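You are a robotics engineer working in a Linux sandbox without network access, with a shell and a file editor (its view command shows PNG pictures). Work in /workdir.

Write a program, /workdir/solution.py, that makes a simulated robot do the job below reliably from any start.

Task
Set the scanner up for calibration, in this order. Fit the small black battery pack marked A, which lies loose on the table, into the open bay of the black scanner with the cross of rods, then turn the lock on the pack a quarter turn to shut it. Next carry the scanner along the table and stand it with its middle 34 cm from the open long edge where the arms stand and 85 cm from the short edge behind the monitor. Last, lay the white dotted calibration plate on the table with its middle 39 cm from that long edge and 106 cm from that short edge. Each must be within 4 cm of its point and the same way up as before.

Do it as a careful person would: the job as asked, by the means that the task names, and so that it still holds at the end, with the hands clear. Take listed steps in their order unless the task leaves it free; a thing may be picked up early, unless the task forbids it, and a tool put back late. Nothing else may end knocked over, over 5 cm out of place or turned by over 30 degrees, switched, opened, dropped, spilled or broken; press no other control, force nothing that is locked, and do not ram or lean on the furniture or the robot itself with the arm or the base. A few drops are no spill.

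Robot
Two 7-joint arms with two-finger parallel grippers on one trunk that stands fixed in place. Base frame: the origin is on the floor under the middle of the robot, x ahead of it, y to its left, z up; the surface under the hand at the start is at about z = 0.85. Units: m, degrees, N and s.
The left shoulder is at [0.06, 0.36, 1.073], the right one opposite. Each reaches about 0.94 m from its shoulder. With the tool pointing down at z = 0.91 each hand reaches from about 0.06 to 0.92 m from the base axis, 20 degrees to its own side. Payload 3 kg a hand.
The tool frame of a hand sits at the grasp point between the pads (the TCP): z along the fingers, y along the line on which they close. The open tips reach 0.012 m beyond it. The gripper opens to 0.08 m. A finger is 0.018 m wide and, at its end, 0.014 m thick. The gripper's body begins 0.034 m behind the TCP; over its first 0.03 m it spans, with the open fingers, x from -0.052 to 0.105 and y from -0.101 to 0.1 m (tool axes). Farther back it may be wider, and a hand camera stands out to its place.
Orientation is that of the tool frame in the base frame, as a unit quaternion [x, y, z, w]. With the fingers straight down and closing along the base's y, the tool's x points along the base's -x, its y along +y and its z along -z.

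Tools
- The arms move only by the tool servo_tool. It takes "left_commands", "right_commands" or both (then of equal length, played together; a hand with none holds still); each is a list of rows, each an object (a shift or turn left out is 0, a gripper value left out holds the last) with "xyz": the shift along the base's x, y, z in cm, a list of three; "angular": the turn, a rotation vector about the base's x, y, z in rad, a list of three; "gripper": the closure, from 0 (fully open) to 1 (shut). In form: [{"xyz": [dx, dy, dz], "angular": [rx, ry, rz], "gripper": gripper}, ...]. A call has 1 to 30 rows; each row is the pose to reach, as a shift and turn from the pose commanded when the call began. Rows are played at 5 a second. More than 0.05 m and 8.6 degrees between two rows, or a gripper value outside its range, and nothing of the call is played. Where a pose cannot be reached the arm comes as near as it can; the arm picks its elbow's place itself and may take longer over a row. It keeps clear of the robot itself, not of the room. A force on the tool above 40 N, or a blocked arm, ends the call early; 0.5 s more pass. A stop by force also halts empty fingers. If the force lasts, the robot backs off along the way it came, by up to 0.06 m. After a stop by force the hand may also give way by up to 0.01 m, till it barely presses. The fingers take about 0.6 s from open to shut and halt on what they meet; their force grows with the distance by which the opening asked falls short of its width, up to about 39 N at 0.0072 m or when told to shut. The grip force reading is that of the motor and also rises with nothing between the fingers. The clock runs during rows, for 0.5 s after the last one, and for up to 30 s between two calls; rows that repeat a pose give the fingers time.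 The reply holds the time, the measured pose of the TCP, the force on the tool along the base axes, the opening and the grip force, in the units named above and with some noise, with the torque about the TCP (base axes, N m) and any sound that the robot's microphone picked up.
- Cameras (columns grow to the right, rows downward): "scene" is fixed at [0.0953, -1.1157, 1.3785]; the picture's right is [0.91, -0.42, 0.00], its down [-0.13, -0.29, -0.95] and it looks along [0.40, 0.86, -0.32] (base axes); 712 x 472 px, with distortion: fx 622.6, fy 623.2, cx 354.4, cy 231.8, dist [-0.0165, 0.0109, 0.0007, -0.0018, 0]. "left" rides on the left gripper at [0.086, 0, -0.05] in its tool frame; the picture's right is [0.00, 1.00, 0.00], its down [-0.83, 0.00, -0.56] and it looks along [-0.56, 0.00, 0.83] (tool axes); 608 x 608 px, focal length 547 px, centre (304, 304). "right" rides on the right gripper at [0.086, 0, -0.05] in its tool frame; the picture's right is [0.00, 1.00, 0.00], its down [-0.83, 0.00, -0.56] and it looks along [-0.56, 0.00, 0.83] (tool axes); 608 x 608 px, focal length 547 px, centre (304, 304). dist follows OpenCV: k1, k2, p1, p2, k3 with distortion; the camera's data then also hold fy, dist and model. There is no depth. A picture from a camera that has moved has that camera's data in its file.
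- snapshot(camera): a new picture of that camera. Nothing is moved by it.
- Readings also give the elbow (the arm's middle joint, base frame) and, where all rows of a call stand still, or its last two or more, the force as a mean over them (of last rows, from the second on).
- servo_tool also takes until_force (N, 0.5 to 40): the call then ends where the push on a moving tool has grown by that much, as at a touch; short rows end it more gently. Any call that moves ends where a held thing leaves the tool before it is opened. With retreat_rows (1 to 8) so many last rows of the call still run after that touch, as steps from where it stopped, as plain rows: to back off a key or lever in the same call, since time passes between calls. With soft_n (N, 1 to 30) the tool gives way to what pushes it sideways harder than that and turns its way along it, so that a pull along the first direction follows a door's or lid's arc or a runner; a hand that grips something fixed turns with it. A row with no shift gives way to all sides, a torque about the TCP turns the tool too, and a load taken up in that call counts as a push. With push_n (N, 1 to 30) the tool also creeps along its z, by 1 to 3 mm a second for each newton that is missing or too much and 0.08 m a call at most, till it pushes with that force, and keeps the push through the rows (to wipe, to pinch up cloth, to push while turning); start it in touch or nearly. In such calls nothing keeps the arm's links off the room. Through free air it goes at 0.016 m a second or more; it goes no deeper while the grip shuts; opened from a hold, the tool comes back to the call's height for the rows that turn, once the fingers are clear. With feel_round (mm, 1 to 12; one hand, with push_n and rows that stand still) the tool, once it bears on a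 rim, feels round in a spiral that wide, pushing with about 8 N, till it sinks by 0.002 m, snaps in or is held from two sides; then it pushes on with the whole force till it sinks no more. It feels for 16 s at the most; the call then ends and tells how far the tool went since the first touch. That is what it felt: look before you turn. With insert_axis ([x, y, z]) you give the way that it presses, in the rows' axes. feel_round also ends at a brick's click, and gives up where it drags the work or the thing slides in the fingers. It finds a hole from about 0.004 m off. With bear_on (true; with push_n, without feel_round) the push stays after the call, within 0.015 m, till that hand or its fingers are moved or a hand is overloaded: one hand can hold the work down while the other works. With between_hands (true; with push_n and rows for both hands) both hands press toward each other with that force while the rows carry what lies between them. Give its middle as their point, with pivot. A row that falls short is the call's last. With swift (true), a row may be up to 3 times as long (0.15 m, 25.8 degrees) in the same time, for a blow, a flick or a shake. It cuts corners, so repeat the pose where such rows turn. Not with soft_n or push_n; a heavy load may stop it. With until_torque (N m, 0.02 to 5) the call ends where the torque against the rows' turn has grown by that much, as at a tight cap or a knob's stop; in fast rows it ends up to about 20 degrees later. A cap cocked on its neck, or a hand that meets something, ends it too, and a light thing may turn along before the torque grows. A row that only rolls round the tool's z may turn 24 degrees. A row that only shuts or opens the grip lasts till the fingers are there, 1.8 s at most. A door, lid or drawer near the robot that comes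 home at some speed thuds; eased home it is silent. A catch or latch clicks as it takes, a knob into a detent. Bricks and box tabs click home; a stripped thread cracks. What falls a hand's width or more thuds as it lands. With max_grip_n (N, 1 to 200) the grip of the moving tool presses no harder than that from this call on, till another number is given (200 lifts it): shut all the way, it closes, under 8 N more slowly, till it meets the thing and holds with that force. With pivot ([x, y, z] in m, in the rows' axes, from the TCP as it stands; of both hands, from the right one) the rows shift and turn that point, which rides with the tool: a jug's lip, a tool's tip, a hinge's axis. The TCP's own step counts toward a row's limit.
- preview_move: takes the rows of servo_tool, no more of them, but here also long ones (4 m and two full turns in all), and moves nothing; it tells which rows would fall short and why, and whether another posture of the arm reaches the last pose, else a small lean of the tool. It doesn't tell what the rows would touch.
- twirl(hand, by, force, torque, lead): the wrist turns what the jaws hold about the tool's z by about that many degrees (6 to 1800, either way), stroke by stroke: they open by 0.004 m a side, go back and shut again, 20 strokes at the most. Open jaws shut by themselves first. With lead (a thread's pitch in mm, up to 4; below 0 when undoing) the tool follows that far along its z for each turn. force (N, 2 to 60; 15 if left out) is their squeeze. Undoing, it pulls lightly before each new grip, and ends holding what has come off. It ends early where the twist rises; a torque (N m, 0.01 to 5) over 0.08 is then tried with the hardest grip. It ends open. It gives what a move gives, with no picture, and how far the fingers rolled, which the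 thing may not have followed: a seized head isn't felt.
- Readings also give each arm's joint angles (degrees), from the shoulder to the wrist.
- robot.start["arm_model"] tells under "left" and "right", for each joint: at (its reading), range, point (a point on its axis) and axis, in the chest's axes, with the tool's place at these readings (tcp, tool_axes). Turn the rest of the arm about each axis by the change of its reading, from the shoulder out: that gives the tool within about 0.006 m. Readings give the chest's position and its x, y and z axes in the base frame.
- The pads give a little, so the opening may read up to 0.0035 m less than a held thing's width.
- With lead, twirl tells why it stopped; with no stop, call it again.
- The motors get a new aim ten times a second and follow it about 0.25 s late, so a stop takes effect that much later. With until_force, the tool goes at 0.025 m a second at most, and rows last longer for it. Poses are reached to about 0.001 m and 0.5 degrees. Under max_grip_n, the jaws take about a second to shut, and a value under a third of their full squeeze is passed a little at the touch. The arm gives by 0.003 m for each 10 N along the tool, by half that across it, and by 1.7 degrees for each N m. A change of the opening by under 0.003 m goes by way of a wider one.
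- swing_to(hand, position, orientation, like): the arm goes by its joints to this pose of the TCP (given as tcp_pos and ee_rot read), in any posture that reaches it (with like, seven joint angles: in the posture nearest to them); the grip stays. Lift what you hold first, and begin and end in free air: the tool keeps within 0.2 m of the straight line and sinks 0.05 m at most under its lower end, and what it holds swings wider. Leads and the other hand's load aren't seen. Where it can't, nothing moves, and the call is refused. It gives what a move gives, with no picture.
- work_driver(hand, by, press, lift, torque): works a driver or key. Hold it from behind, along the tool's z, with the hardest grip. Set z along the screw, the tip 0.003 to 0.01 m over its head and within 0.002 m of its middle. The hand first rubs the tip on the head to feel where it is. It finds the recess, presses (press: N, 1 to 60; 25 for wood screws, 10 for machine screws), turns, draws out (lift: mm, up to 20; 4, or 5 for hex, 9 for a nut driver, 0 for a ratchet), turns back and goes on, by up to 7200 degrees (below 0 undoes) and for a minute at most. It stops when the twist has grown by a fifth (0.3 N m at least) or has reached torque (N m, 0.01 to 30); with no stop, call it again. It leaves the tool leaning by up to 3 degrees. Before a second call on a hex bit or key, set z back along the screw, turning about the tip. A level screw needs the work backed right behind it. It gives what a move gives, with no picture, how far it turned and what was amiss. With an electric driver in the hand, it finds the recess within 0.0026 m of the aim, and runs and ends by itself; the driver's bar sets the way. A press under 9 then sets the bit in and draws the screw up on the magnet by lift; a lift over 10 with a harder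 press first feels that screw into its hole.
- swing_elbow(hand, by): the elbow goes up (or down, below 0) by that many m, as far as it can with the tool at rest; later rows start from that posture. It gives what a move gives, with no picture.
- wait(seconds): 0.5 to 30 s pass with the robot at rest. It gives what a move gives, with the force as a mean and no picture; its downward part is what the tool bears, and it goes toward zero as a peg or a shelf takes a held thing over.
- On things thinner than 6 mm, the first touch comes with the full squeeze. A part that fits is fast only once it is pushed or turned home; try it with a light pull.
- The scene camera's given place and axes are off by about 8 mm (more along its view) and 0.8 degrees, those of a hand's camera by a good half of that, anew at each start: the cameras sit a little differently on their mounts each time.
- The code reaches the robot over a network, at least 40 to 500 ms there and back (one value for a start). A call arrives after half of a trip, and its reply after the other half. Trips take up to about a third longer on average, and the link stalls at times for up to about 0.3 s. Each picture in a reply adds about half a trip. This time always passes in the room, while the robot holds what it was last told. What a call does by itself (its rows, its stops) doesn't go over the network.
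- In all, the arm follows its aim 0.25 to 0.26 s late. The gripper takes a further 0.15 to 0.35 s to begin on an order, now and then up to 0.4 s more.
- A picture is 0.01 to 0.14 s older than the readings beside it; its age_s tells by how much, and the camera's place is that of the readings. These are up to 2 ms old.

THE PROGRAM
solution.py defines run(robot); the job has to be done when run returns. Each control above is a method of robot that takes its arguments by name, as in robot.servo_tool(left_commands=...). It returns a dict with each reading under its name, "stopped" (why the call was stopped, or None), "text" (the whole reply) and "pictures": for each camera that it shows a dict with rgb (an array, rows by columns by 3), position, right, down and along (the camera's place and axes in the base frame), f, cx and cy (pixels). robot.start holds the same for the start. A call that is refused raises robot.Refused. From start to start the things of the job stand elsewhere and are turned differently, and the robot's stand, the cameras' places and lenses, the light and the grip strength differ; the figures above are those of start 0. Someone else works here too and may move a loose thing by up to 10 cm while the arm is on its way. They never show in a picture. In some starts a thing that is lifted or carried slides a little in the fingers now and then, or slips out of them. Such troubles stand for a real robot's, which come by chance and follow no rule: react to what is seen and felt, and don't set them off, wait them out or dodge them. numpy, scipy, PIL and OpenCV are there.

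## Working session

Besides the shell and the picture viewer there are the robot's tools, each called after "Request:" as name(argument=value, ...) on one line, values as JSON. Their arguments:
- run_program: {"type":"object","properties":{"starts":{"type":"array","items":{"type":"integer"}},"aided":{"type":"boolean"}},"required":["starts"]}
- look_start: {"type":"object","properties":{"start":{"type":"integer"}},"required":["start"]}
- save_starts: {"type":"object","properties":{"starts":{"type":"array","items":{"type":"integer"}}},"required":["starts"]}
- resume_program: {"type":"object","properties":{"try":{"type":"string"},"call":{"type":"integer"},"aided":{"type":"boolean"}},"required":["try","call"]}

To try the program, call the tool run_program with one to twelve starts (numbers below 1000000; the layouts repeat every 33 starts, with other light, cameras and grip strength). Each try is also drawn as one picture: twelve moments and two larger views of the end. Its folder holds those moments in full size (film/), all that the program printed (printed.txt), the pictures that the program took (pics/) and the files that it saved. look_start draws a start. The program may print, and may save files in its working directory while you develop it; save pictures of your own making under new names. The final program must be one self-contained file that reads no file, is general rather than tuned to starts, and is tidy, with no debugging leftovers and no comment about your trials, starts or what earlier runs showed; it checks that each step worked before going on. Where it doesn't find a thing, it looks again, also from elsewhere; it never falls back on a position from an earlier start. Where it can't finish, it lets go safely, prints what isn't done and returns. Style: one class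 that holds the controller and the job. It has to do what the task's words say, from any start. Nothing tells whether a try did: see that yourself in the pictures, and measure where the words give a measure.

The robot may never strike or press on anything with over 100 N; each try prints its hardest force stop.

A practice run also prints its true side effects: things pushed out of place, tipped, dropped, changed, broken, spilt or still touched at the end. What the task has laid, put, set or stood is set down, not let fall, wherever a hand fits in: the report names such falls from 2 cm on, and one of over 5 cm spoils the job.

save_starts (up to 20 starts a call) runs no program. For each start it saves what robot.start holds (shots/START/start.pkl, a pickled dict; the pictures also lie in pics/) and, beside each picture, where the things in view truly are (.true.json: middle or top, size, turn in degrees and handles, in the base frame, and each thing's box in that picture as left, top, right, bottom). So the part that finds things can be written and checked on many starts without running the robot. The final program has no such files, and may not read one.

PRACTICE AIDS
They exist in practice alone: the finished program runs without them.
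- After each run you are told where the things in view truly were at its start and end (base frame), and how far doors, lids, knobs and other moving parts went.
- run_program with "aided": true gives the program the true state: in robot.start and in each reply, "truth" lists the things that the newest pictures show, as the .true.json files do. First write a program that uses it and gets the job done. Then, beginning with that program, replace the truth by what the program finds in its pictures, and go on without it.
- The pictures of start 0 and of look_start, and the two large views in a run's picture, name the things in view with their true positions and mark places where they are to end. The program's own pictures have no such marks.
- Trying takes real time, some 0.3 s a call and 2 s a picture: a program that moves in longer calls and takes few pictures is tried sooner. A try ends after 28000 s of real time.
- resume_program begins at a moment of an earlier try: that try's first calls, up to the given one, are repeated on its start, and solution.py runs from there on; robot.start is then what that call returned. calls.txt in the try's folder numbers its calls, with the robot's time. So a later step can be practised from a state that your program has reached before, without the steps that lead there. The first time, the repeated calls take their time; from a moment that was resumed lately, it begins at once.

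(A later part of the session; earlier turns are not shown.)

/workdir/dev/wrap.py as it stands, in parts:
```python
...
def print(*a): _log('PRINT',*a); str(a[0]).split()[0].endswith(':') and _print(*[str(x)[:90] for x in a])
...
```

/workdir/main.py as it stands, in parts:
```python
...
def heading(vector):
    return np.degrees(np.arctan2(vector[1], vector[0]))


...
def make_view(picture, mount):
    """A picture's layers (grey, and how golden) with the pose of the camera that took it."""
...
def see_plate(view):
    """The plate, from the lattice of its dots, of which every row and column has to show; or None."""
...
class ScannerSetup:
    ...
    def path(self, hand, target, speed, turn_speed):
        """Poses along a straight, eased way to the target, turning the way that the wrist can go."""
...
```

Request:
run_program(starts=[100,104,108,112,116,120,124,128,131,135,139,143])

```text
start 100: the program ran to its end; ended at 230 s after 104 calls; force stops 0; side effects: none; picture: runs/019_start100/film.png
truly, at the start (base frame, m): laser scanner middle [0.765, 0.38, 0.939], turned -38.0 degrees; scanner battery lock middle [0.55, 0.039, 0.885], turned to 90.0 degrees (shut 0.0, open 90.0); scanning table middle top [0.725, -0.12, 0.85], turned 0.0 degrees; calibration plate middle [0.533, -0.451, 0.858], turned -99.0 degrees; scanning table near end top [0.73, -0.28, 0.85], turned 0.0 degrees; upright monitor middle [0.59, 0.661, 1.185], turned 0.0 degrees; battery pack middle [0.55, 0.05, 0.865], turned 0.0 degrees
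truly, at the end (base frame, m): laser scanner middle [0.683, -0.072, 0.939], turned 55.0 degrees; scanner battery lock middle [0.651, -0.049, 0.992], turned to 0.0 degrees (shut 0.0, open 90.0); calibration plate middle [0.736, -0.286, 0.858], turned -100.0 degrees; scanning table near end top [0.73, -0.28, 0.85], turned 0.0 degrees; upright monitor middle [0.59, 0.661, 1.185], turned 0.0 degrees; scan button middle [0.672, -0.6, 0.904], slid to -0.0 (shut 0.0, open 0.003); clear button middle [0.672, -0.645, 0.904], slid to -0.0 (shut 0.0, open 0.003); mode dial middle [0.722, -0.62, 0.911], turned to -55.0 degrees (shut -55.0, open 55.0); print button middle [0.672, -0.69, 0.904], slid to -0.0 (shut 0.0, open 0.003); light button middle [0.672, -0.735, 0.904], slid to -0.0 (shut 0.0, open 0.003); main switch middle [0.725, -0.73, 0.911], turned to 90.0 degrees (shut 0.0, open 90.0)
truly, parts that move: scanner battery lock turns from 0 (shut) to 90 (open) degrees: 90 at the start, -0 to 90 on the way, 0 at the end; scan button slides from 0 (shut) to 3 (open) mm: -0 at the start, -0 to -0 on the way, -0 at the end; clear button slides from 0 (shut) to 3 (open) mm: -0 at the start, -0 to -0 on the way, -0 at the end; mode dial turns from -55 (shut) to 55 (open) degrees: -55 at the start, -55 to -55 on the way, -55 at the end; print button slides from 0 (shut) to 3 (open) mm: -0 at the start, -0 to -0 on the way, -0 at the end; light button slides from 0 (shut) to 3 (open) mm: -0 at the start, -0 to -0 on the way, -0 at the end; main switch turns from 0 (shut) to 90 (open) degrees: 90 at the start, 90 to 90 on the way, 90 at the end; gauge lifting lever turns from 0 (shut) to 70 (open) degrees: -0 at the start, -0 to -0 on the way, -0 at the end
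Done: the pack is locked in, and the scanner and the plate are at their points.

start 104: the program ran to its end; ended at 293 s after 117 calls; force stops 0; side effects: none; picture: runs/019_start104/film.png
truly, at the start (base frame, m): laser scanner middle [0.775, 0.38, 0.939], turned -86.0 degrees; scanner battery lock middle [0.6, 0.039, 0.885], turned to 90.0 degrees (shut 0.0, open 90.0); scanning table middle top [0.775, -0.12, 0.85], turned 0.0 degrees; calibration plate middle [0.846, -0.445, 0.858], turned -116.0 degrees; scanning table near end top [0.78, -0.28, 0.85], turned 0.0 degrees; battery pack middle [0.6, 0.05, 0.865], turned 0.0 degrees
truly, at the end (base frame, m): laser scanner middle [0.735, -0.07, 0.939], turned 58.0 degrees; scanner battery lock middle [0.701, -0.049, 0.992], turned to 0.0 degrees (shut 0.0, open 90.0); scanning table middle top [0.775, -0.12, 0.85], turned 0.0 degrees; calibration plate middle [0.788, -0.275, 0.858], turned -116.0 degrees; scanning table near end top [0.78, -0.28, 0.85], turned 0.0 degrees; upright monitor middle [0.64, 0.661, 1.185], turned 0.0 degrees; scan button middle [0.722, -0.6, 0.904], slid to -0.0 (shut 0.0, open 0.003); clear button middle [0.722, -0.645, 0.904], slid to -0.0 (shut 0.0, open 0.003); print button middle [0.722, -0.69, 0.904], slid to -0.0 (shut 0.0, open 0.003); mode dial middle [0.772, -0.62, 0.911], turned to -55.0 degrees (shut -55.0, open 55.0); light button middle [0.722, -0.735, 0.904], slid to -0.0 (shut 0.0, open 0.003)
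truly, parts that move: scanner battery lock turns from 0 (shut) to 90 (open) degrees: 90 at the start, -0 to 90 on the way, 0 at the end; scan button slides from 0 (shut) to 3 (open) mm: -0 at the start, -0 to -0 on the way, -0 at the end; mode dial turns from -55 (shut) to 55 (open) degrees: -55 at the start, -55 to -55 on the way, -55 at the end; zero button slides from 0 (shut) to 3 (open) mm: -0 at the start, -0 to -0 on the way, -0 at the end; gauge plunger slides from 0 (shut) to 28 (open) mm: -0 at the start, -0 to -0 on the way, -0 at the end; gauge lifting lever turns from 0 (shut) to 70 (open) degrees: -0 at the start, -0 to -0 on the way, -0 at the end; cell top drawer slides from 0 (shut) to 400 (open) mm: 0 at the start, 0 to 0 on the way, 0 at the end; clear button slides from 0 (shut) to 3 (open) mm: -0 at the start, -0 to -0 on the way, -0 at the end
Done: the pack is locked in, and the scanner and the plate are at their points.

start 108: the program ran to its end; ended at 222 s after 102 calls; force stops 0; side effects: none; picture: runs/019_start108/film.png
truly, at the start (base frame, m): laser scanner middle [0.79, 0.374, 0.939], turned 75.0 degrees; scanner battery lock middle [0.65, 0.089, 0.885], turned to 90.0 degrees (shut 0.0, open 90.0); scanning table middle top [0.825, -0.07, 0.85], turned 0.0 degrees; calibration plate middle [0.65, -0.442, 0.858], turned -1.0 degrees; scanning table near end top [0.83, -0.23, 0.85], turned 0.0 degrees; battery pack middle [0.65, 0.1, 0.865], turned 0.0 degrees; upright monitor middle [0.69, 0.711, 1.185], turned 0.0 degrees
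truly, at the end (base frame, m): laser scanner middle [0.782, -0.021, 0.939], turned 62.0 degrees; scanner battery lock middle [0.747, -0.003, 0.992], turned to 0.0 degrees (shut 0.0, open 90.0); scanning table middle top [0.825, -0.07, 0.85], turned 0.0 degrees; calibration plate middle [0.832, -0.226, 0.858], turned -3.0 degrees; scanning table near end top [0.83, -0.23, 0.85], turned 0.0 degrees; upright monitor middle [0.69, 0.711, 1.185], turned 0.0 degrees; scan button middle [0.772, -0.55, 0.904], slid to -0.0 (shut 0.0, open 0.003); clear button middle [0.772, -0.595, 0.904], slid to -0.0 (shut 0.0, open 0.003); print button middle [0.772, -0.64, 0.904], slid to -0.0 (shut 0.0, open 0.003)
truly, parts that move: scanner battery lock turns from 0 (shut) to 90 (open) degrees: 90 at the start, -0 to 90 on the way, 0 at the end; scan button slides from 0 (shut) to 3 (open) mm: -0 at the start, -0 to -0 on the way, -0 at the end; mode dial turns from -55 (shut) to 55 (open) degrees: -55 at the start, -55 to -55 on the way, -55 at the end; print button slides from 0 (shut) to 3 (open) mm: -0 at the start, -0 to -0 on the way, -0 at the end; light button slides from 0 (shut) to 3 (open) mm: -0 at the start, -0 to -0 on the way, -0 at the end; cell top drawer slides from 0 (shut) to 400 (open) mm: 0 at the start, 0 to 0 on the way, 0 at the end; main switch turns from 0 (shut) to 90 (open) degrees: 90 at the start, 90 to 90 on the way, 90 at the end; gauge lifting lever turns from 0 (shut) to 70 (open) degrees: -0 at the start, -0 to -0 on the way, -0 at the end
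Done: the pack is locked in, and the scanner and the plate are at their points.

start 112: the program ran to its end; ended at 228 s after 106 calls; force stops 0; side effects: none; picture: runs/019_start112/film.png
truly, at the start (base frame, m): laser scanner middle [0.745, 0.415, 0.939], turned -12.0 degrees; scanner battery lock middle [0.6, 0.089, 0.885], turned to 90.0 degrees (shut 0.0, open 90.0); scanning table middle top [0.775, -0.07, 0.85], turned 0.0 degrees; calibration plate middle [0.542, -0.432, 0.858], turned 21.0 degrees; scanning table near end top [0.78, -0.23, 0.85], turned 0.0 degrees; battery pack middle [0.6, 0.1, 0.865], turned 0.0 degrees
truly, at the end (base frame, m): laser scanner middle [0.73, -0.018, 0.939], turned 60.0 degrees; scanner battery lock middle [0.695, 0.001, 0.992], turned to 0.0 degrees (shut 0.0, open 90.0); calibration plate middle [0.784, -0.232, 0.858], turned 21.0 degrees; scanning table near end top [0.78, -0.23, 0.85], turned 0.0 degrees; upright monitor middle [0.64, 0.711, 1.185], turned 0.0 degrees; scan button middle [0.722, -0.55, 0.904], slid to -0.0 (shut 0.0, open 0.003); clear button middle [0.722, -0.595, 0.904], slid to -0.0 (shut 0.0, open 0.003); print button middle [0.722, -0.64, 0.904], slid to -0.0 (shut 0.0, open 0.003); mode dial middle [0.772, -0.57, 0.911], turned to -55.0 degrees (shut -55.0, open 55.0); light button middle [0.722, -0.685, 0.904], slid to -0.0 (shut 0.0, open 0.003); emergency stop button middle [0.725, -0.748, 0.925], slid to 0.0 (shut 0.0, open 0.008)
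truly, parts that move: scanner battery lock turns from 0 (shut) to 90 (open) degrees: 90 at the start, -0 to 90 on the way, 0 at the end; scan button slides from 0 (shut) to 3 (open) mm: -0 at the start, -0 to -0 on the way, -0 at the end; clear button slides from 0 (shut) to 3 (open) mm: -0 at the start, -0 to -0 on the way, -0 at the end; print button slides from 0 (shut) to 3 (open) mm: -0 at the start, -0 to -0 on the way, -0 at the end; mode dial turns from -55 (shut) to 55 (open) degrees: -55 at the start, -55 to -55 on the way, -55 at the end; light button slides from 0 (shut) to 3 (open) mm: -0 at the start, -0 to -0 on the way, -0 at the end; emergency stop button slides from 0 (shut) to 8 (open) mm: 0 at the start, 0 to 0 on the way, 0 at the end; main switch turns from 0 (shut) to 90 (open) degrees: 90 at the start, 90 to 90 on the way, 90 at the end
Done: the pack is locked in, and the scanner and the plate are at their points.

start 116: the program ran to its end; ended at 243 s after 104 calls; force stops 0; side effects: none; picture: runs/019_start116/film.png
truly, at the start (base frame, m): laser scanner middle [0.768, 0.295, 0.939], turned -20.0 degrees; scanner battery lock middle [0.6, -0.011, 0.885], turned to 90.0 degrees (shut 0.0, open 90.0); scanning table middle top [0.775, -0.17, 0.85], turned 0.0 degrees; calibration plate middle [0.663, -0.439, 0.858], turned -44.0 degrees; scanning table near end top [0.78, -0.33, 0.85], turned 0.0 degrees; upright monitor middle [0.64, 0.611, 1.185], turned 0.0 degrees; battery pack middle [0.6, 0.0, 0.865], turned 0.0 degrees
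truly, at the end (base frame, m): laser scanner middle [0.728, -0.113, 0.939], turned 54.0 degrees; scanner battery lock middle [0.696, -0.09, 0.992], turned to 0.0 degrees (shut 0.0, open 90.0); scanning table middle top [0.775, -0.17, 0.85], turned 0.0 degrees; calibration plate middle [0.786, -0.328, 0.858], turned -45.0 degrees; scanning table near end top [0.78, -0.33, 0.85], turned 0.0 degrees; upright monitor middle [0.64, 0.611, 1.185], turned 0.0 degrees; scan button middle [0.722, -0.65, 0.904], slid to -0.0 (shut 0.0, open 0.003); clear button middle [0.722, -0.695, 0.904], slid to -0.0 (shut 0.0, open 0.003)
truly, parts that move: scanner battery lock turns from 0 (shut) to 90 (open) degrees: 90 at the start, 0 to 90 on the way, 0 at the end; scan button slides from 0 (shut) to 3 (open) mm: -0 at the start, -0 to -0 on the way, -0 at the end; mode dial turns from -55 (shut) to 55 (open) degrees: -55 at the start, -55 to -55 on the way, -55 at the end; clear button slides from 0 (shut) to 3 (open) mm: -0 at the start, -0 to -0 on the way, -0 at the end
Done: the pack is locked in, and the scanner and the plate are at their points.

start 120: the program ran to its end; ended at 215 s after 101 calls; force stops 0; side effects: none; picture: runs/019_start120/film.png
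truly, at the start (base frame, m): laser scanner middle [0.746, 0.339, 0.939], turned 39.0 degrees; scanner battery lock middle [0.6, 0.039, 0.885], turned to 90.0 degrees (shut 0.0, open 90.0); scanning table middle top [0.775, -0.12, 0.85], turned 0.0 degrees; calibration plate middle [0.818, -0.407, 0.858], turned 29.0 degrees; scanning table near end top [0.78, -0.28, 0.85], turned 0.0 degrees; upright monitor middle [0.64, 0.661, 1.185], turned 0.0 degrees
truly, at the end (base frame, m): laser scanner middle [0.731, -0.07, 0.939], turned 58.0 degrees; scanner battery lock middle [0.697, -0.049, 0.992], turned to 0.0 degrees (shut 0.0, open 90.0); scanning table middle top [0.775, -0.12, 0.85], turned 0.0 degrees; calibration plate middle [0.783, -0.281, 0.858], turned 29.0 degrees; scanning table near end top [0.78, -0.28, 0.85], turned 0.0 degrees; upright monitor middle [0.64, 0.661, 1.185], turned 0.0 degrees; scan button middle [0.722, -0.6, 0.904], slid to -0.0 (shut 0.0, open 0.003); clear button middle [0.722, -0.645, 0.904], slid to -0.0 (shut 0.0, open 0.003); print button middle [0.722, -0.69, 0.904], slid to -0.0 (shut 0.0, open 0.003); mode dial middle [0.772, -0.62, 0.911], turned to -55.0 degrees (shut -55.0, open 55.0)
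truly, parts that move: scanner battery lock turns from 0 (shut) to 90 (open) degrees: 90 at the start, -0 to 90 on the way, 0 at the end; scan button slides from 0 (shut) to 3 (open) mm: -0 at the start, -0 to -0 on the way, -0 at the end; clear button slides from 0 (shut) to 3 (open) mm: -0 at the start, -0 to -0 on the way, -0 at the end; print button slides from 0 (shut) to 3 (open) mm: -0 at the start, -0 to -0 on the way, -0 at the end; mode dial turns from -55 (shut) to 55 (open) degrees: -55 at the start, -55 to -55 on the way, -55 at the end; light button slides from 0 (shut) to 3 (open) mm: -0 at the start, -0 to -0 on the way, -0 at the end; zero button slides from 0 (shut) to 3 (open) mm: -0 at the start, -0 to -0 on the way, -0 at the end; gauge lifting lever turns from 0 (shut) to 70 (open) degrees: -0 at the start, -0 to -0 on the way, -0 at the end
Done: the pack is locked in, and the scanner and the plate are at their points.

start 124: the program ran to its end; ended at 228 s after 107 calls; force stops 0; side effects: none; picture: runs/019_start124/film.png
truly, at the start (base frame, m): laser scanner middle [0.725, 0.379, 0.939], turned -30.0 degrees; scanner battery lock middle [0.6, 0.039, 0.885], turned to 90.0 degrees (shut 0.0, open 90.0); scanning table middle top [0.775, -0.12, 0.85], turned 0.0 degrees; calibration plate middle [0.868, -0.299, 0.858], turned 106.0 degrees; scanning table near end top [0.78, -0.28, 0.85], turned 0.0 degrees; battery pack middle [0.6, 0.05, 0.865], turned 0.0 degrees; upright monitor middle [0.64, 0.661, 1.185], turned 0.0 degrees
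truly, at the end (base frame, m): laser scanner middle [0.732, -0.055, 0.939], turned 54.0 degrees; scanner battery lock middle [0.7, -0.031, 0.992], turned to 0.0 degrees (shut 0.0, open 90.0); scanning table middle top [0.775, -0.12, 0.85], turned 0.0 degrees; calibration plate middle [0.784, -0.282, 0.858], turned 106.0 degrees; scanning table near end top [0.78, -0.28, 0.85], turned 0.0 degrees; upright monitor middle [0.64, 0.661, 1.185], turned 0.0 degrees; scan button middle [0.722, -0.6, 0.904], slid to -0.0 (shut 0.0, open 0.003); clear button middle [0.722, -0.645, 0.904], slid to -0.0 (shut 0.0, open 0.003); print button middle [0.722, -0.69, 0.904], slid to -0.0 (shut 0.0, open 0.003); mode dial middle [0.772, -0.62, 0.911], turned to -55.0 degrees (shut -55.0, open 55.0); light button middle [0.722, -0.735, 0.904], slid to -0.0 (shut 0.0, open 0.003)
truly, parts that move: scanner battery lock turns from 0 (shut) to 90 (open) degrees: 90 at the start, -0 to 90 on the way, 0 at the end; scan button slides from 0 (shut) to 3 (open) mm: -0 at the start, -0 to -0 on the way, -0 at the end; mode dial turns from -55 (shut) to 55 (open) degrees: -55 at the start, -55 to -55 on the way, -55 at the end; zero button slides from 0 (shut) to 3 (open) mm: -0 at the start, -0 to -0 on the way, -0 at the end; gauge lifting lever turns from 0 (shut) to 70 (open) degrees: -0 at the start, -0 to -0 on the way, -0 at the end; gauge plunger slides from 0 (shut) to 28 (open) mm: -0 at the start, -0 to -0 on the way, -0 at the end; rotary table switch turns from 0 (shut) to 90 (open) degrees: 0 at the start, 0 to 0 on the way, 0 at the end; clear button slides from 0 (shut) to 3 (open) mm: -0 at the start, -0 to -0 on the way, -0 at the end
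place_scanner: stopped in row 20 (left hand): the force on the tool changed by as much as was asked; the commanded pose now lies on the row's line, as far along as the tool got
Done: the pack is locked in, and the scanner and the plate are at their points.

start 128: the program ran to its end; ended at 310 s after 133 calls; force stops 0; side effects: none; picture: runs/019_start128/film.png
truly, at the start (base frame, m): laser scanner middle [0.81, 0.402, 0.939], turned 27.0 degrees; scanner battery lock middle [0.65, 0.089, 0.885], turned to 90.0 degrees (shut 0.0, open 90.0); scanning table middle top [0.825, -0.07, 0.85], turned 0.0 degrees; calibration plate middle [0.668, -0.355, 0.858], turned -20.0 degrees; scanning table near end top [0.83, -0.23, 0.85], turned 0.0 degrees; battery pack middle [0.65, 0.1, 0.865], turned 0.0 degrees
truly, at the end (base frame, m): laser scanner middle [0.783, -0.018, 0.939], turned 62.0 degrees; scanner battery lock middle [0.748, 0.001, 0.992], turned to 0.0 degrees (shut 0.0, open 90.0); scanning table middle top [0.825, -0.07, 0.85], turned 0.0 degrees; calibration plate middle [0.837, -0.23, 0.858], turned -23.0 degrees; scanning table near end top [0.83, -0.23, 0.85], turned 0.0 degrees; scan button middle [0.772, -0.55, 0.904], slid to -0.0 (shut 0.0, open 0.003); clear button middle [0.772, -0.595, 0.904], slid to -0.0 (shut 0.0, open 0.003); print button middle [0.772, -0.64, 0.904], slid to -0.0 (shut 0.0, open 0.003)
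truly, parts that move: scanner battery lock turns from 0 (shut) to 90 (open) degrees: 90 at the start, -0 to 90 on the way, 0 at the end; scan button slides from 0 (shut) to 3 (open) mm: -0 at the start, -0 to -0 on the way, -0 at the end; clear button slides from 0 (shut) to 3 (open) mm: -0 at the start, -0 to -0 on the way, -0 at the end; print button slides from 0 (shut) to 3 (open) mm: -0 at the start, -0 to -0 on the way, -0 at the end; mode dial turns from -55 (shut) to 55 (open) degrees: -55 at the start, -55 to -55 on the way, -55 at the end; light button slides from 0 (shut) to 3 (open) mm: -0 at the start, -0 to -0 on the way, -0 at the end; main switch turns from 0 (shut) to 90 (open) degrees: 90 at the start, 90 to 90 on the way, 90 at the end
fit_pack: the pack slipped out of the fingers
fit_pack: the pack slipped out of the fingers
Done: the pack is locked in, and the scanner and the plate are at their points.

start 131: the program ran to its end; ended at 266 s after 119 calls; force stops 0; side effects: none; picture: runs/019_start131/film.png
truly, at the start (base frame, m): laser scanner middle [0.681, 0.404, 0.939], turned 133.0 degrees; scanner battery lock middle [0.55, 0.089, 0.885], turned to 90.0 degrees (shut 0.0, open 90.0); scanning table middle top [0.725, -0.07, 0.85], turned 0.0 degrees; calibration plate middle [0.626, -0.263, 0.858], turned 121.0 degrees; scanning table near end top [0.73, -0.23, 0.85], turned 0.0 degrees; upright monitor middle [0.59, 0.711, 1.185], turned 0.0 degrees; battery pack middle [0.55, 0.1, 0.865], turned 0.0 degrees
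truly, at the end (base frame, m): laser scanner middle [0.679, -0.02, 0.939], turned 59.0 degrees; scanner battery lock middle [0.645, 0.0, 0.992], turned to 0.0 degrees (shut 0.0, open 90.0); calibration plate middle [0.734, -0.23, 0.858], turned 121.0 degrees; scanning table near end top [0.73, -0.23, 0.85], turned 0.0 degrees; upright monitor middle [0.59, 0.711, 1.185], turned 0.0 degrees; scan button middle [0.672, -0.55, 0.904], slid to -0.0 (shut 0.0, open 0.003); clear button middle [0.672, -0.595, 0.904], slid to -0.0 (shut 0.0, open 0.003); print button middle [0.672, -0.64, 0.904], slid to -0.0 (shut 0.0, open 0.003); mode dial middle [0.722, -0.57, 0.911], turned to -55.0 degrees (shut -55.0, open 55.0); light button middle [0.672, -0.685, 0.904], slid to -0.0 (shut 0.0, open 0.003); emergency stop button middle [0.675, -0.748, 0.925], slid to 0.0 (shut 0.0, open 0.008); main switch middle [0.725, -0.68, 0.911], turned to 90.0 degrees (shut 0.0, open 90.0); battery pack middle [0.636, 0.006, 0.971], turned 58.0 degrees
truly, parts that move: scanner battery lock turns from 0 (shut) to 90 (open) degrees: 90 at the start, -0 to 90 on the way, 0 at the end; scan button slides from 0 (shut) to 3 (open) mm: -0 at the start, -0 to -0 on the way, -0 at the end; clear button slides from 0 (shut) to 3 (open) mm: -0 at the start, -0 to -0 on the way, -0 at the end; print button slides from 0 (shut) to 3 (open) mm: -0 at the start, -0 to -0 on the way, -0 at the end; mode dial turns from -55 (shut) to 55 (open) degrees: -55 at the start, -55 to -55 on the way, -55 at the end; light button slides from 0 (shut) to 3 (open) mm: -0 at the start, -0 to -0 on the way, -0 at the end; emergency stop button slides from 0 (shut) to 8 (open) mm: 0 at the start, 0 to 0 on the way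, 0 at the end; main switch turns from 0 (shut) to 90 (open) degrees: 90 at the start, 90 to 90 on the way, 90 at the end
place_scanner: stopped in row 20 (left hand): the force on the tool changed by as much as was asked; the commanded pose now lies on the row's line, as far along as the tool got
Done: the pack is locked in, and the scanner and the plate are at their points.

start 135: the program ran to its end; ended at 234 s after 102 calls; force stops 0; side effects: none; picture: runs/019_start135/film.png
truly, at the start (base frame, m): laser scanner middle [0.703, 0.417, 0.939], turned 92.0 degrees; scanner battery lock middle [0.6, 0.089, 0.885], turned to 90.0 degrees (shut 0.0, open 90.0); scanning table middle top [0.775, -0.07, 0.85], turned 0.0 degrees; calibration plate middle [0.658, -0.249, 0.858], turned -177.0 degrees; scanning table near end top [0.78, -0.23, 0.85], turned 0.0 degrees; upright monitor middle [0.64, 0.711, 1.185], turned 0.0 degrees; battery pack middle [0.6, 0.1, 0.865], turned 0.0 degrees
truly, at the end (base frame, m): laser scanner middle [0.729, -0.021, 0.939], turned 61.0 degrees; scanner battery lock middle [0.694, -0.002, 0.992], turned to 0.0 degrees (shut 0.0, open 90.0); scanning table middle top [0.775, -0.07, 0.85], turned 0.0 degrees; calibration plate middle [0.775, -0.235, 0.858], turned -177.0 degrees; scanning table near end top [0.78, -0.23, 0.85], turned 0.0 degrees; upright monitor middle [0.64, 0.711, 1.185], turned 0.0 degrees; scan button middle [0.722, -0.55, 0.904], slid to -0.0 (shut 0.0, open 0.003); clear button middle [0.722, -0.595, 0.904], slid to -0.0 (shut 0.0, open 0.003); print button middle [0.722, -0.64, 0.904], slid to -0.0 (shut 0.0, open 0.003); mode dial middle [0.772, -0.57, 0.911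], turned to -55.0 degrees (shut -55.0, open 55.0); light button middle [0.722, -0.685, 0.904], slid to -0.0 (shut 0.0, open 0.003); emergency stop button middle [0.725, -0.748, 0.925], slid to 0.0 (shut 0.0, open 0.008)
truly, parts that move: scanner battery lock turns from 0 (shut) to 90 (open) degrees: 90 at the start, -0 to 90 on the way, 0 at the end; scan button slides from 0 (shut) to 3 (open) mm: -0 at the start, -0 to -0 on the way, -0 at the end; mode dial turns from -55 (shut) to 55 (open) degrees: -55 at the start, -55 to -55 on the way, -55 at the end; zero button slides from 0 (shut) to 3 (open) mm: -0 at the start, -0 to -0 on the way, -0 at the end; clear button slides from 0 (shut) to 3 (open) mm: -0 at the start, -0 to -0 on the way, -0 at the end; print button slides from 0 (shut) to 3 (open) mm: -0 at the start, -0 to -0 on the way, -0 at the end; light button slides from 0 (shut) to 3 (open) mm: -0 at the start, -0 to -0 on the way, -0 at the end; emergency stop button slides from 0 (shut) to 8 (open) mm: 0 at the start, 0 to 0 on the way, 0 at the end
Done: the pack is locked in, and the scanner and the plate are at their points.

start 139: the program ran to its end; ended at 221 s after 102 calls; force stops 0; side effects: none; picture: runs/019_start139/film.png
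truly, at the start (base frame, m): laser scanner middle [0.717, 0.353, 0.939], turned -66.0 degrees; scanner battery lock middle [0.6, 0.039, 0.885], turned to 90.0 degrees (shut 0.0, open 90.0); scanning table middle top [0.775, -0.12, 0.85], turned 0.0 degrees; calibration plate middle [0.677, -0.287, 0.858], turned 139.0 degrees; scanning table near end top [0.78, -0.28, 0.85], turned 0.0 degrees; upright monitor middle [0.64, 0.661, 1.185], turned 0.0 degrees; battery pack middle [0.6, 0.05, 0.865], turned 0.0 degrees
truly, at the end (base frame, m): laser scanner middle [0.73, -0.071, 0.939], turned 57.0 degrees; scanner battery lock middle [0.697, -0.049, 0.992], turned to 0.0 degrees (shut 0.0, open 90.0); scanning table middle top [0.775, -0.12, 0.85], turned 0.0 degrees; calibration plate middle [0.778, -0.279, 0.858], turned 139.0 degrees; scanning table near end top [0.78, -0.28, 0.85], turned 0.0 degrees; upright monitor middle [0.64, 0.661, 1.185], turned 0.0 degrees; scan button middle [0.722, -0.6, 0.904], slid to -0.0 (shut 0.0, open 0.003); clear button middle [0.722, -0.645, 0.904], slid to -0.0 (shut 0.0, open 0.003); print button middle [0.722, -0.69, 0.904], slid to -0.0 (shut 0.0, open 0.003); mode dial middle [0.772, -0.62, 0.911], turned to -55.0 degrees (shut -55.0, open 55.0)
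truly, parts that move: scanner battery lock turns from 0 (shut) to 90 (open) degrees: 90 at the start, -0 to 90 on the way, 0 at the end; scan button slides from 0 (shut) to 3 (open) mm: -0 at the start, -0 to -0 on the way, -0 at the end; mode dial turns from -55 (shut) to 55 (open) degrees: -55 at the start, -55 to -55 on the way, -55 at the end; zero button slides from 0 (shut) to 3 (open) mm: -0 at the start, -0 to -0 on the way, -0 at the end; clear button slides from 0 (shut) to 3 (open) mm: -0 at the start, -0 to -0 on the way, -0 at the end; print button slides from 0 (shut) to 3 (open) mm: -0 at the start, -0 to -0 on the way, -0 at the end
Done: the pack is locked in, and the scanner and the plate are at their points.

start 143: the program ran to its end; ended at 273 s after 113 calls; force stops 0; side effects: none; picture: runs/019_start143/film.png
truly, at the start (base frame, m): laser scanner middle [0.669, 0.363, 0.939], turned 64.0 degrees; scanner battery lock middle [0.55, 0.039, 0.885], turned to 90.0 degrees (shut 0.0, open 90.0); scanning table middle top [0.725, -0.12, 0.85], turned 0.0 degrees; calibration plate middle [0.585, -0.282, 0.858], turned 39.0 degrees; scanning table near end top [0.73, -0.28, 0.85], turned 0.0 degrees; upright monitor middle [0.59, 0.661, 1.185], turned 0.0 degrees; battery pack middle [0.55, 0.05, 0.865], turned 0.0 degrees
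truly, at the end (base frame, m): laser scanner middle [0.68, -0.069, 0.939], turned 55.0 degrees; scanner battery lock middle [0.648, -0.047, 0.992], turned to 0.0 degrees (shut 0.0, open 90.0); scanning table middle top [0.725, -0.12, 0.85], turned 0.0 degrees; calibration plate middle [0.73, -0.281, 0.858], turned 39.0 degrees; scanning table near end top [0.73, -0.28, 0.85], turned 0.0 degrees; upright monitor middle [0.59, 0.661, 1.185], turned 0.0 degrees; scan button middle [0.672, -0.6, 0.904], slid to -0.0 (shut 0.0, open 0.003); clear button middle [0.672, -0.645, 0.904], slid to -0.0 (shut 0.0, open 0.003); mode dial middle [0.722, -0.62, 0.911], turned to -55.0 degrees (shut -55.0, open 55.0); print button middle [0.672, -0.69, 0.904], slid to -0.0 (shut 0.0, open 0.003); light button middle [0.672, -0.735, 0.904], slid to -0.0 (shut 0.0, open 0.003); main switch middle [0.725, -0.73, 0.911], turned to 90.0 degrees (shut 0.0, open 90.0)
truly, parts that move: scanner battery lock turns from 0 (shut) to 90 (open) degrees: 90 at the start, -0 to 90 on the way, 0 at the end; scan button slides from 0 (shut) to 3 (open) mm: -0 at the start, -0 to -0 on the way, -0 at the end; clear button slides from 0 (shut) to 3 (open) mm: -0 at the start, -0 to -0 on the way, -0 at the end; mode dial turns from -55 (shut) to 55 (open) degrees: -55 at the start, -55 to -55 on the way, -55 at the end; zero button slides from 0 (shut) to 3 (open) mm: -0 at the start, -0 to -0 on the way, -0 at the end; cell top drawer slides from 0 (shut) to 400 (open) mm: 0 at the start, 0 to 0 on the way, 0 at the end; cell middle drawer slides from 0 (shut) to 400 (open) mm: 0 at the start, 0 to 0 on the way, 0 at the end; print button slides from 0 (shut) to 3 (open) mm: -0 at the start, -0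 to -0 on the way, -0 at the end
lay_plate: the fingers found no plate
Done: the pack is locked in, and the scanner and the plate are at their points.
```

```bash
cd /workdir && sed -n 66,88p runs/019_start124/calls.txt | cut -c1-200; echo; sed -n 68,84p runs/019_start131/calls.txt | cut -c1-200; echo; sed -n 82,106p runs/019_start143/calls.txt | cut -c1-200; ls runs/019_start143/pics | grep right.png
```

```text
66 132.2 s servo_tool
67 135.9 s servo_tool
68 137.6 s servo_tool
69 139.5 s servo_tool
70 141.2 s wait
71 142.5 s servo_tool
72 144.1 s wait
73 149.5 s servo_tool
74 154.7 s servo_tool
75 159.9 s servo_tool
76 164.4 s servo_tool
77 165.6 s wait
78 167.1 s servo_tool
79 170.5 s servo_tool
80 172.6 s servo_tool
81 174.2 s servo_tool
82 174.2 s snapshot
83 176.0 s servo_tool
84 176.1 s snapshot
85 180.4 s servo_tool
86 182.6 s servo_tool
87 183.6 s servo_tool
88 183.7 s snapshot

68 144.3 s servo_tool
69 146.0 s wait
70 147.6 s servo_tool
71 149.3 s wait
72 156.1 s servo_tool
73 162.9 s servo_tool
74 167.7 s servo_tool
75 169.0 s wait
76 170.7 s servo_tool
77 174.1 s servo_tool
78 176.1 s servo_tool
79 177.8 s servo_tool
80 178.1 s snapshot
81 180.1 s servo_tool
82 180.4 s snapshot
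83 182.3 s servo_tool
84 184.1 s servo_tool

82 198.7 s servo_tool
83 201.0 s servo_tool
84 202.2 s servo_tool
85 202.7 s snapshot
86 205.4 s servo_tool
87 208.7 s servo_tool
88 209.1 s snapshot
89 211.9 s servo_tool
90 214.4 s servo_tool
91 217.9 s servo_tool
92 219.3 s wait
93 222.6 s servo_tool
94 225.9 s servo_tool
95 227.2 s servo_tool
96 227.6 s snapshot
97 229.5 s servo_tool
98 232.8 s servo_tool
99 233.3 s snapshot
100 236.0 s servo_tool
101 238.5 s servo_tool
102 241.4 s servo_tool
103 243.3 s servo_tool
104 249.6 s servo_tool
105 251.9 s servo_tool
106 255.0 s servo_tool
000_right.png
112_right.png
115_right.png
125_right.png
128_right.png
140_right.png
```

View /workdir/runs/019_start124/film.png

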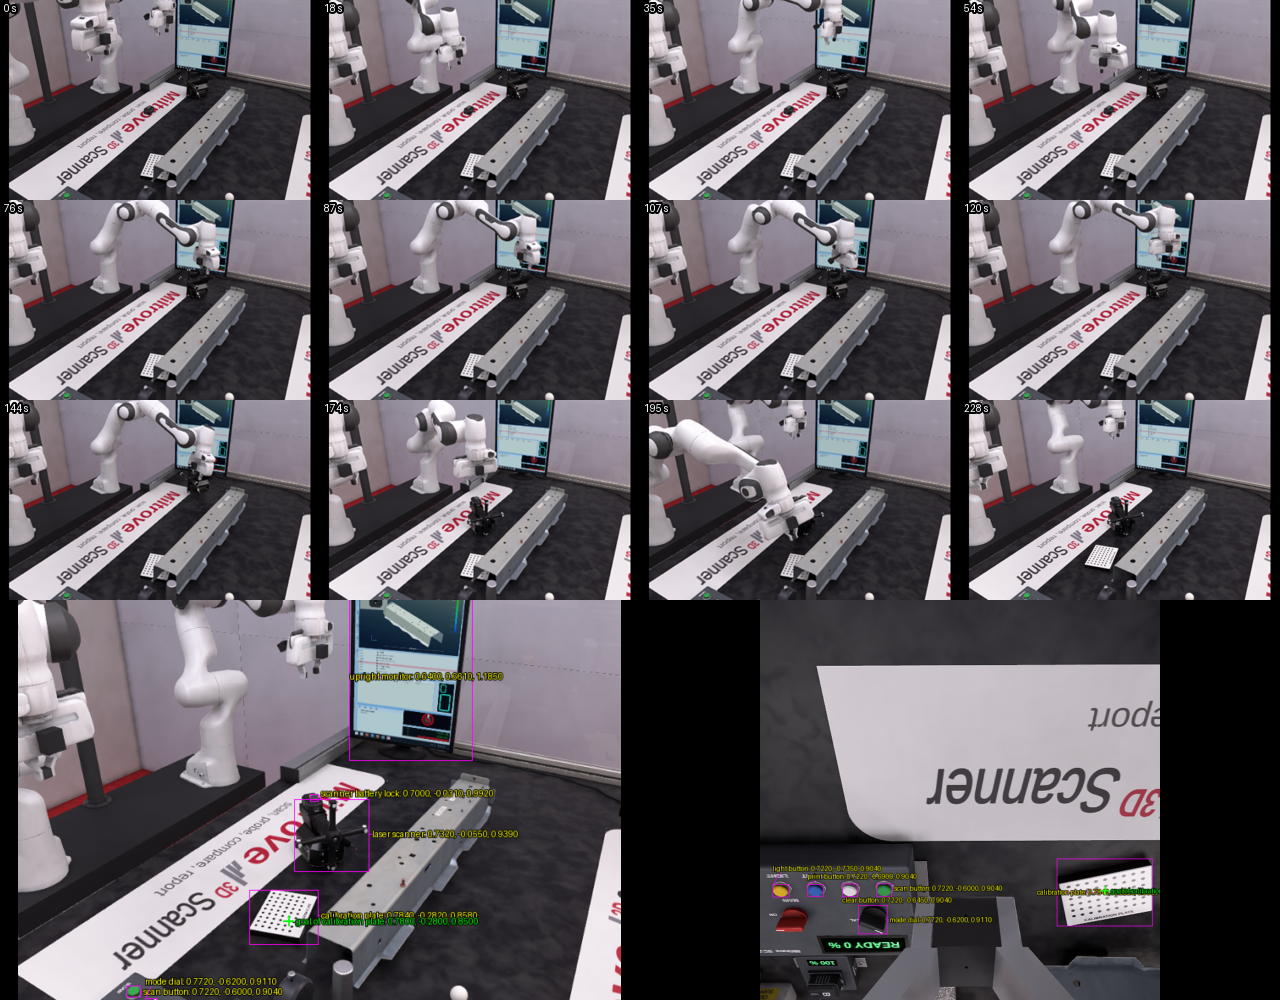

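```bash
cd /workdir && python3 - <<'E'
import sys,json; sys.path[:0]=['.']
from main import *
import PIL.Image as I
np.set_printoptions(precision=3,suppress=True)
ims=[]
for n in (112,115,125,128,140):
    d=json.load(open(f'runs/019_start143/pics/{n}_right.json')); d['rgb']=np.array(I.open(f'runs/019_start143/pics/{n}_right.png').convert('RGB'))
    if n==112: print([k for k in d])
    try:
        p=see_plate(make_view(d,np.eye(4))); print(n,None if p is None else (p[:3,3],round(heading(p[:3,0]))))
    except Exception as e: print(e)
    ims.append(cv2.resize(d['rgb'],(300,300)))
I.fromarray(np.hstack(ims)).save('/tmp/c.png')
E
```

```text
['position', 'right', 'down', 'along', 'f', 'cx', 'cy', 'age_s', 'rgb']
112 (array([ 0.59 , -0.279,  0.866]), 38)
115 (array([ 0.587, -0.279,  0.866]), 38)
125 (array([ 0.551, -0.339,  0.866]), 38)
128 (array([ 0.55 , -0.337,  0.866]), 38)
140 (array([ 0.734, -0.28 ,  0.866]), 38)
```

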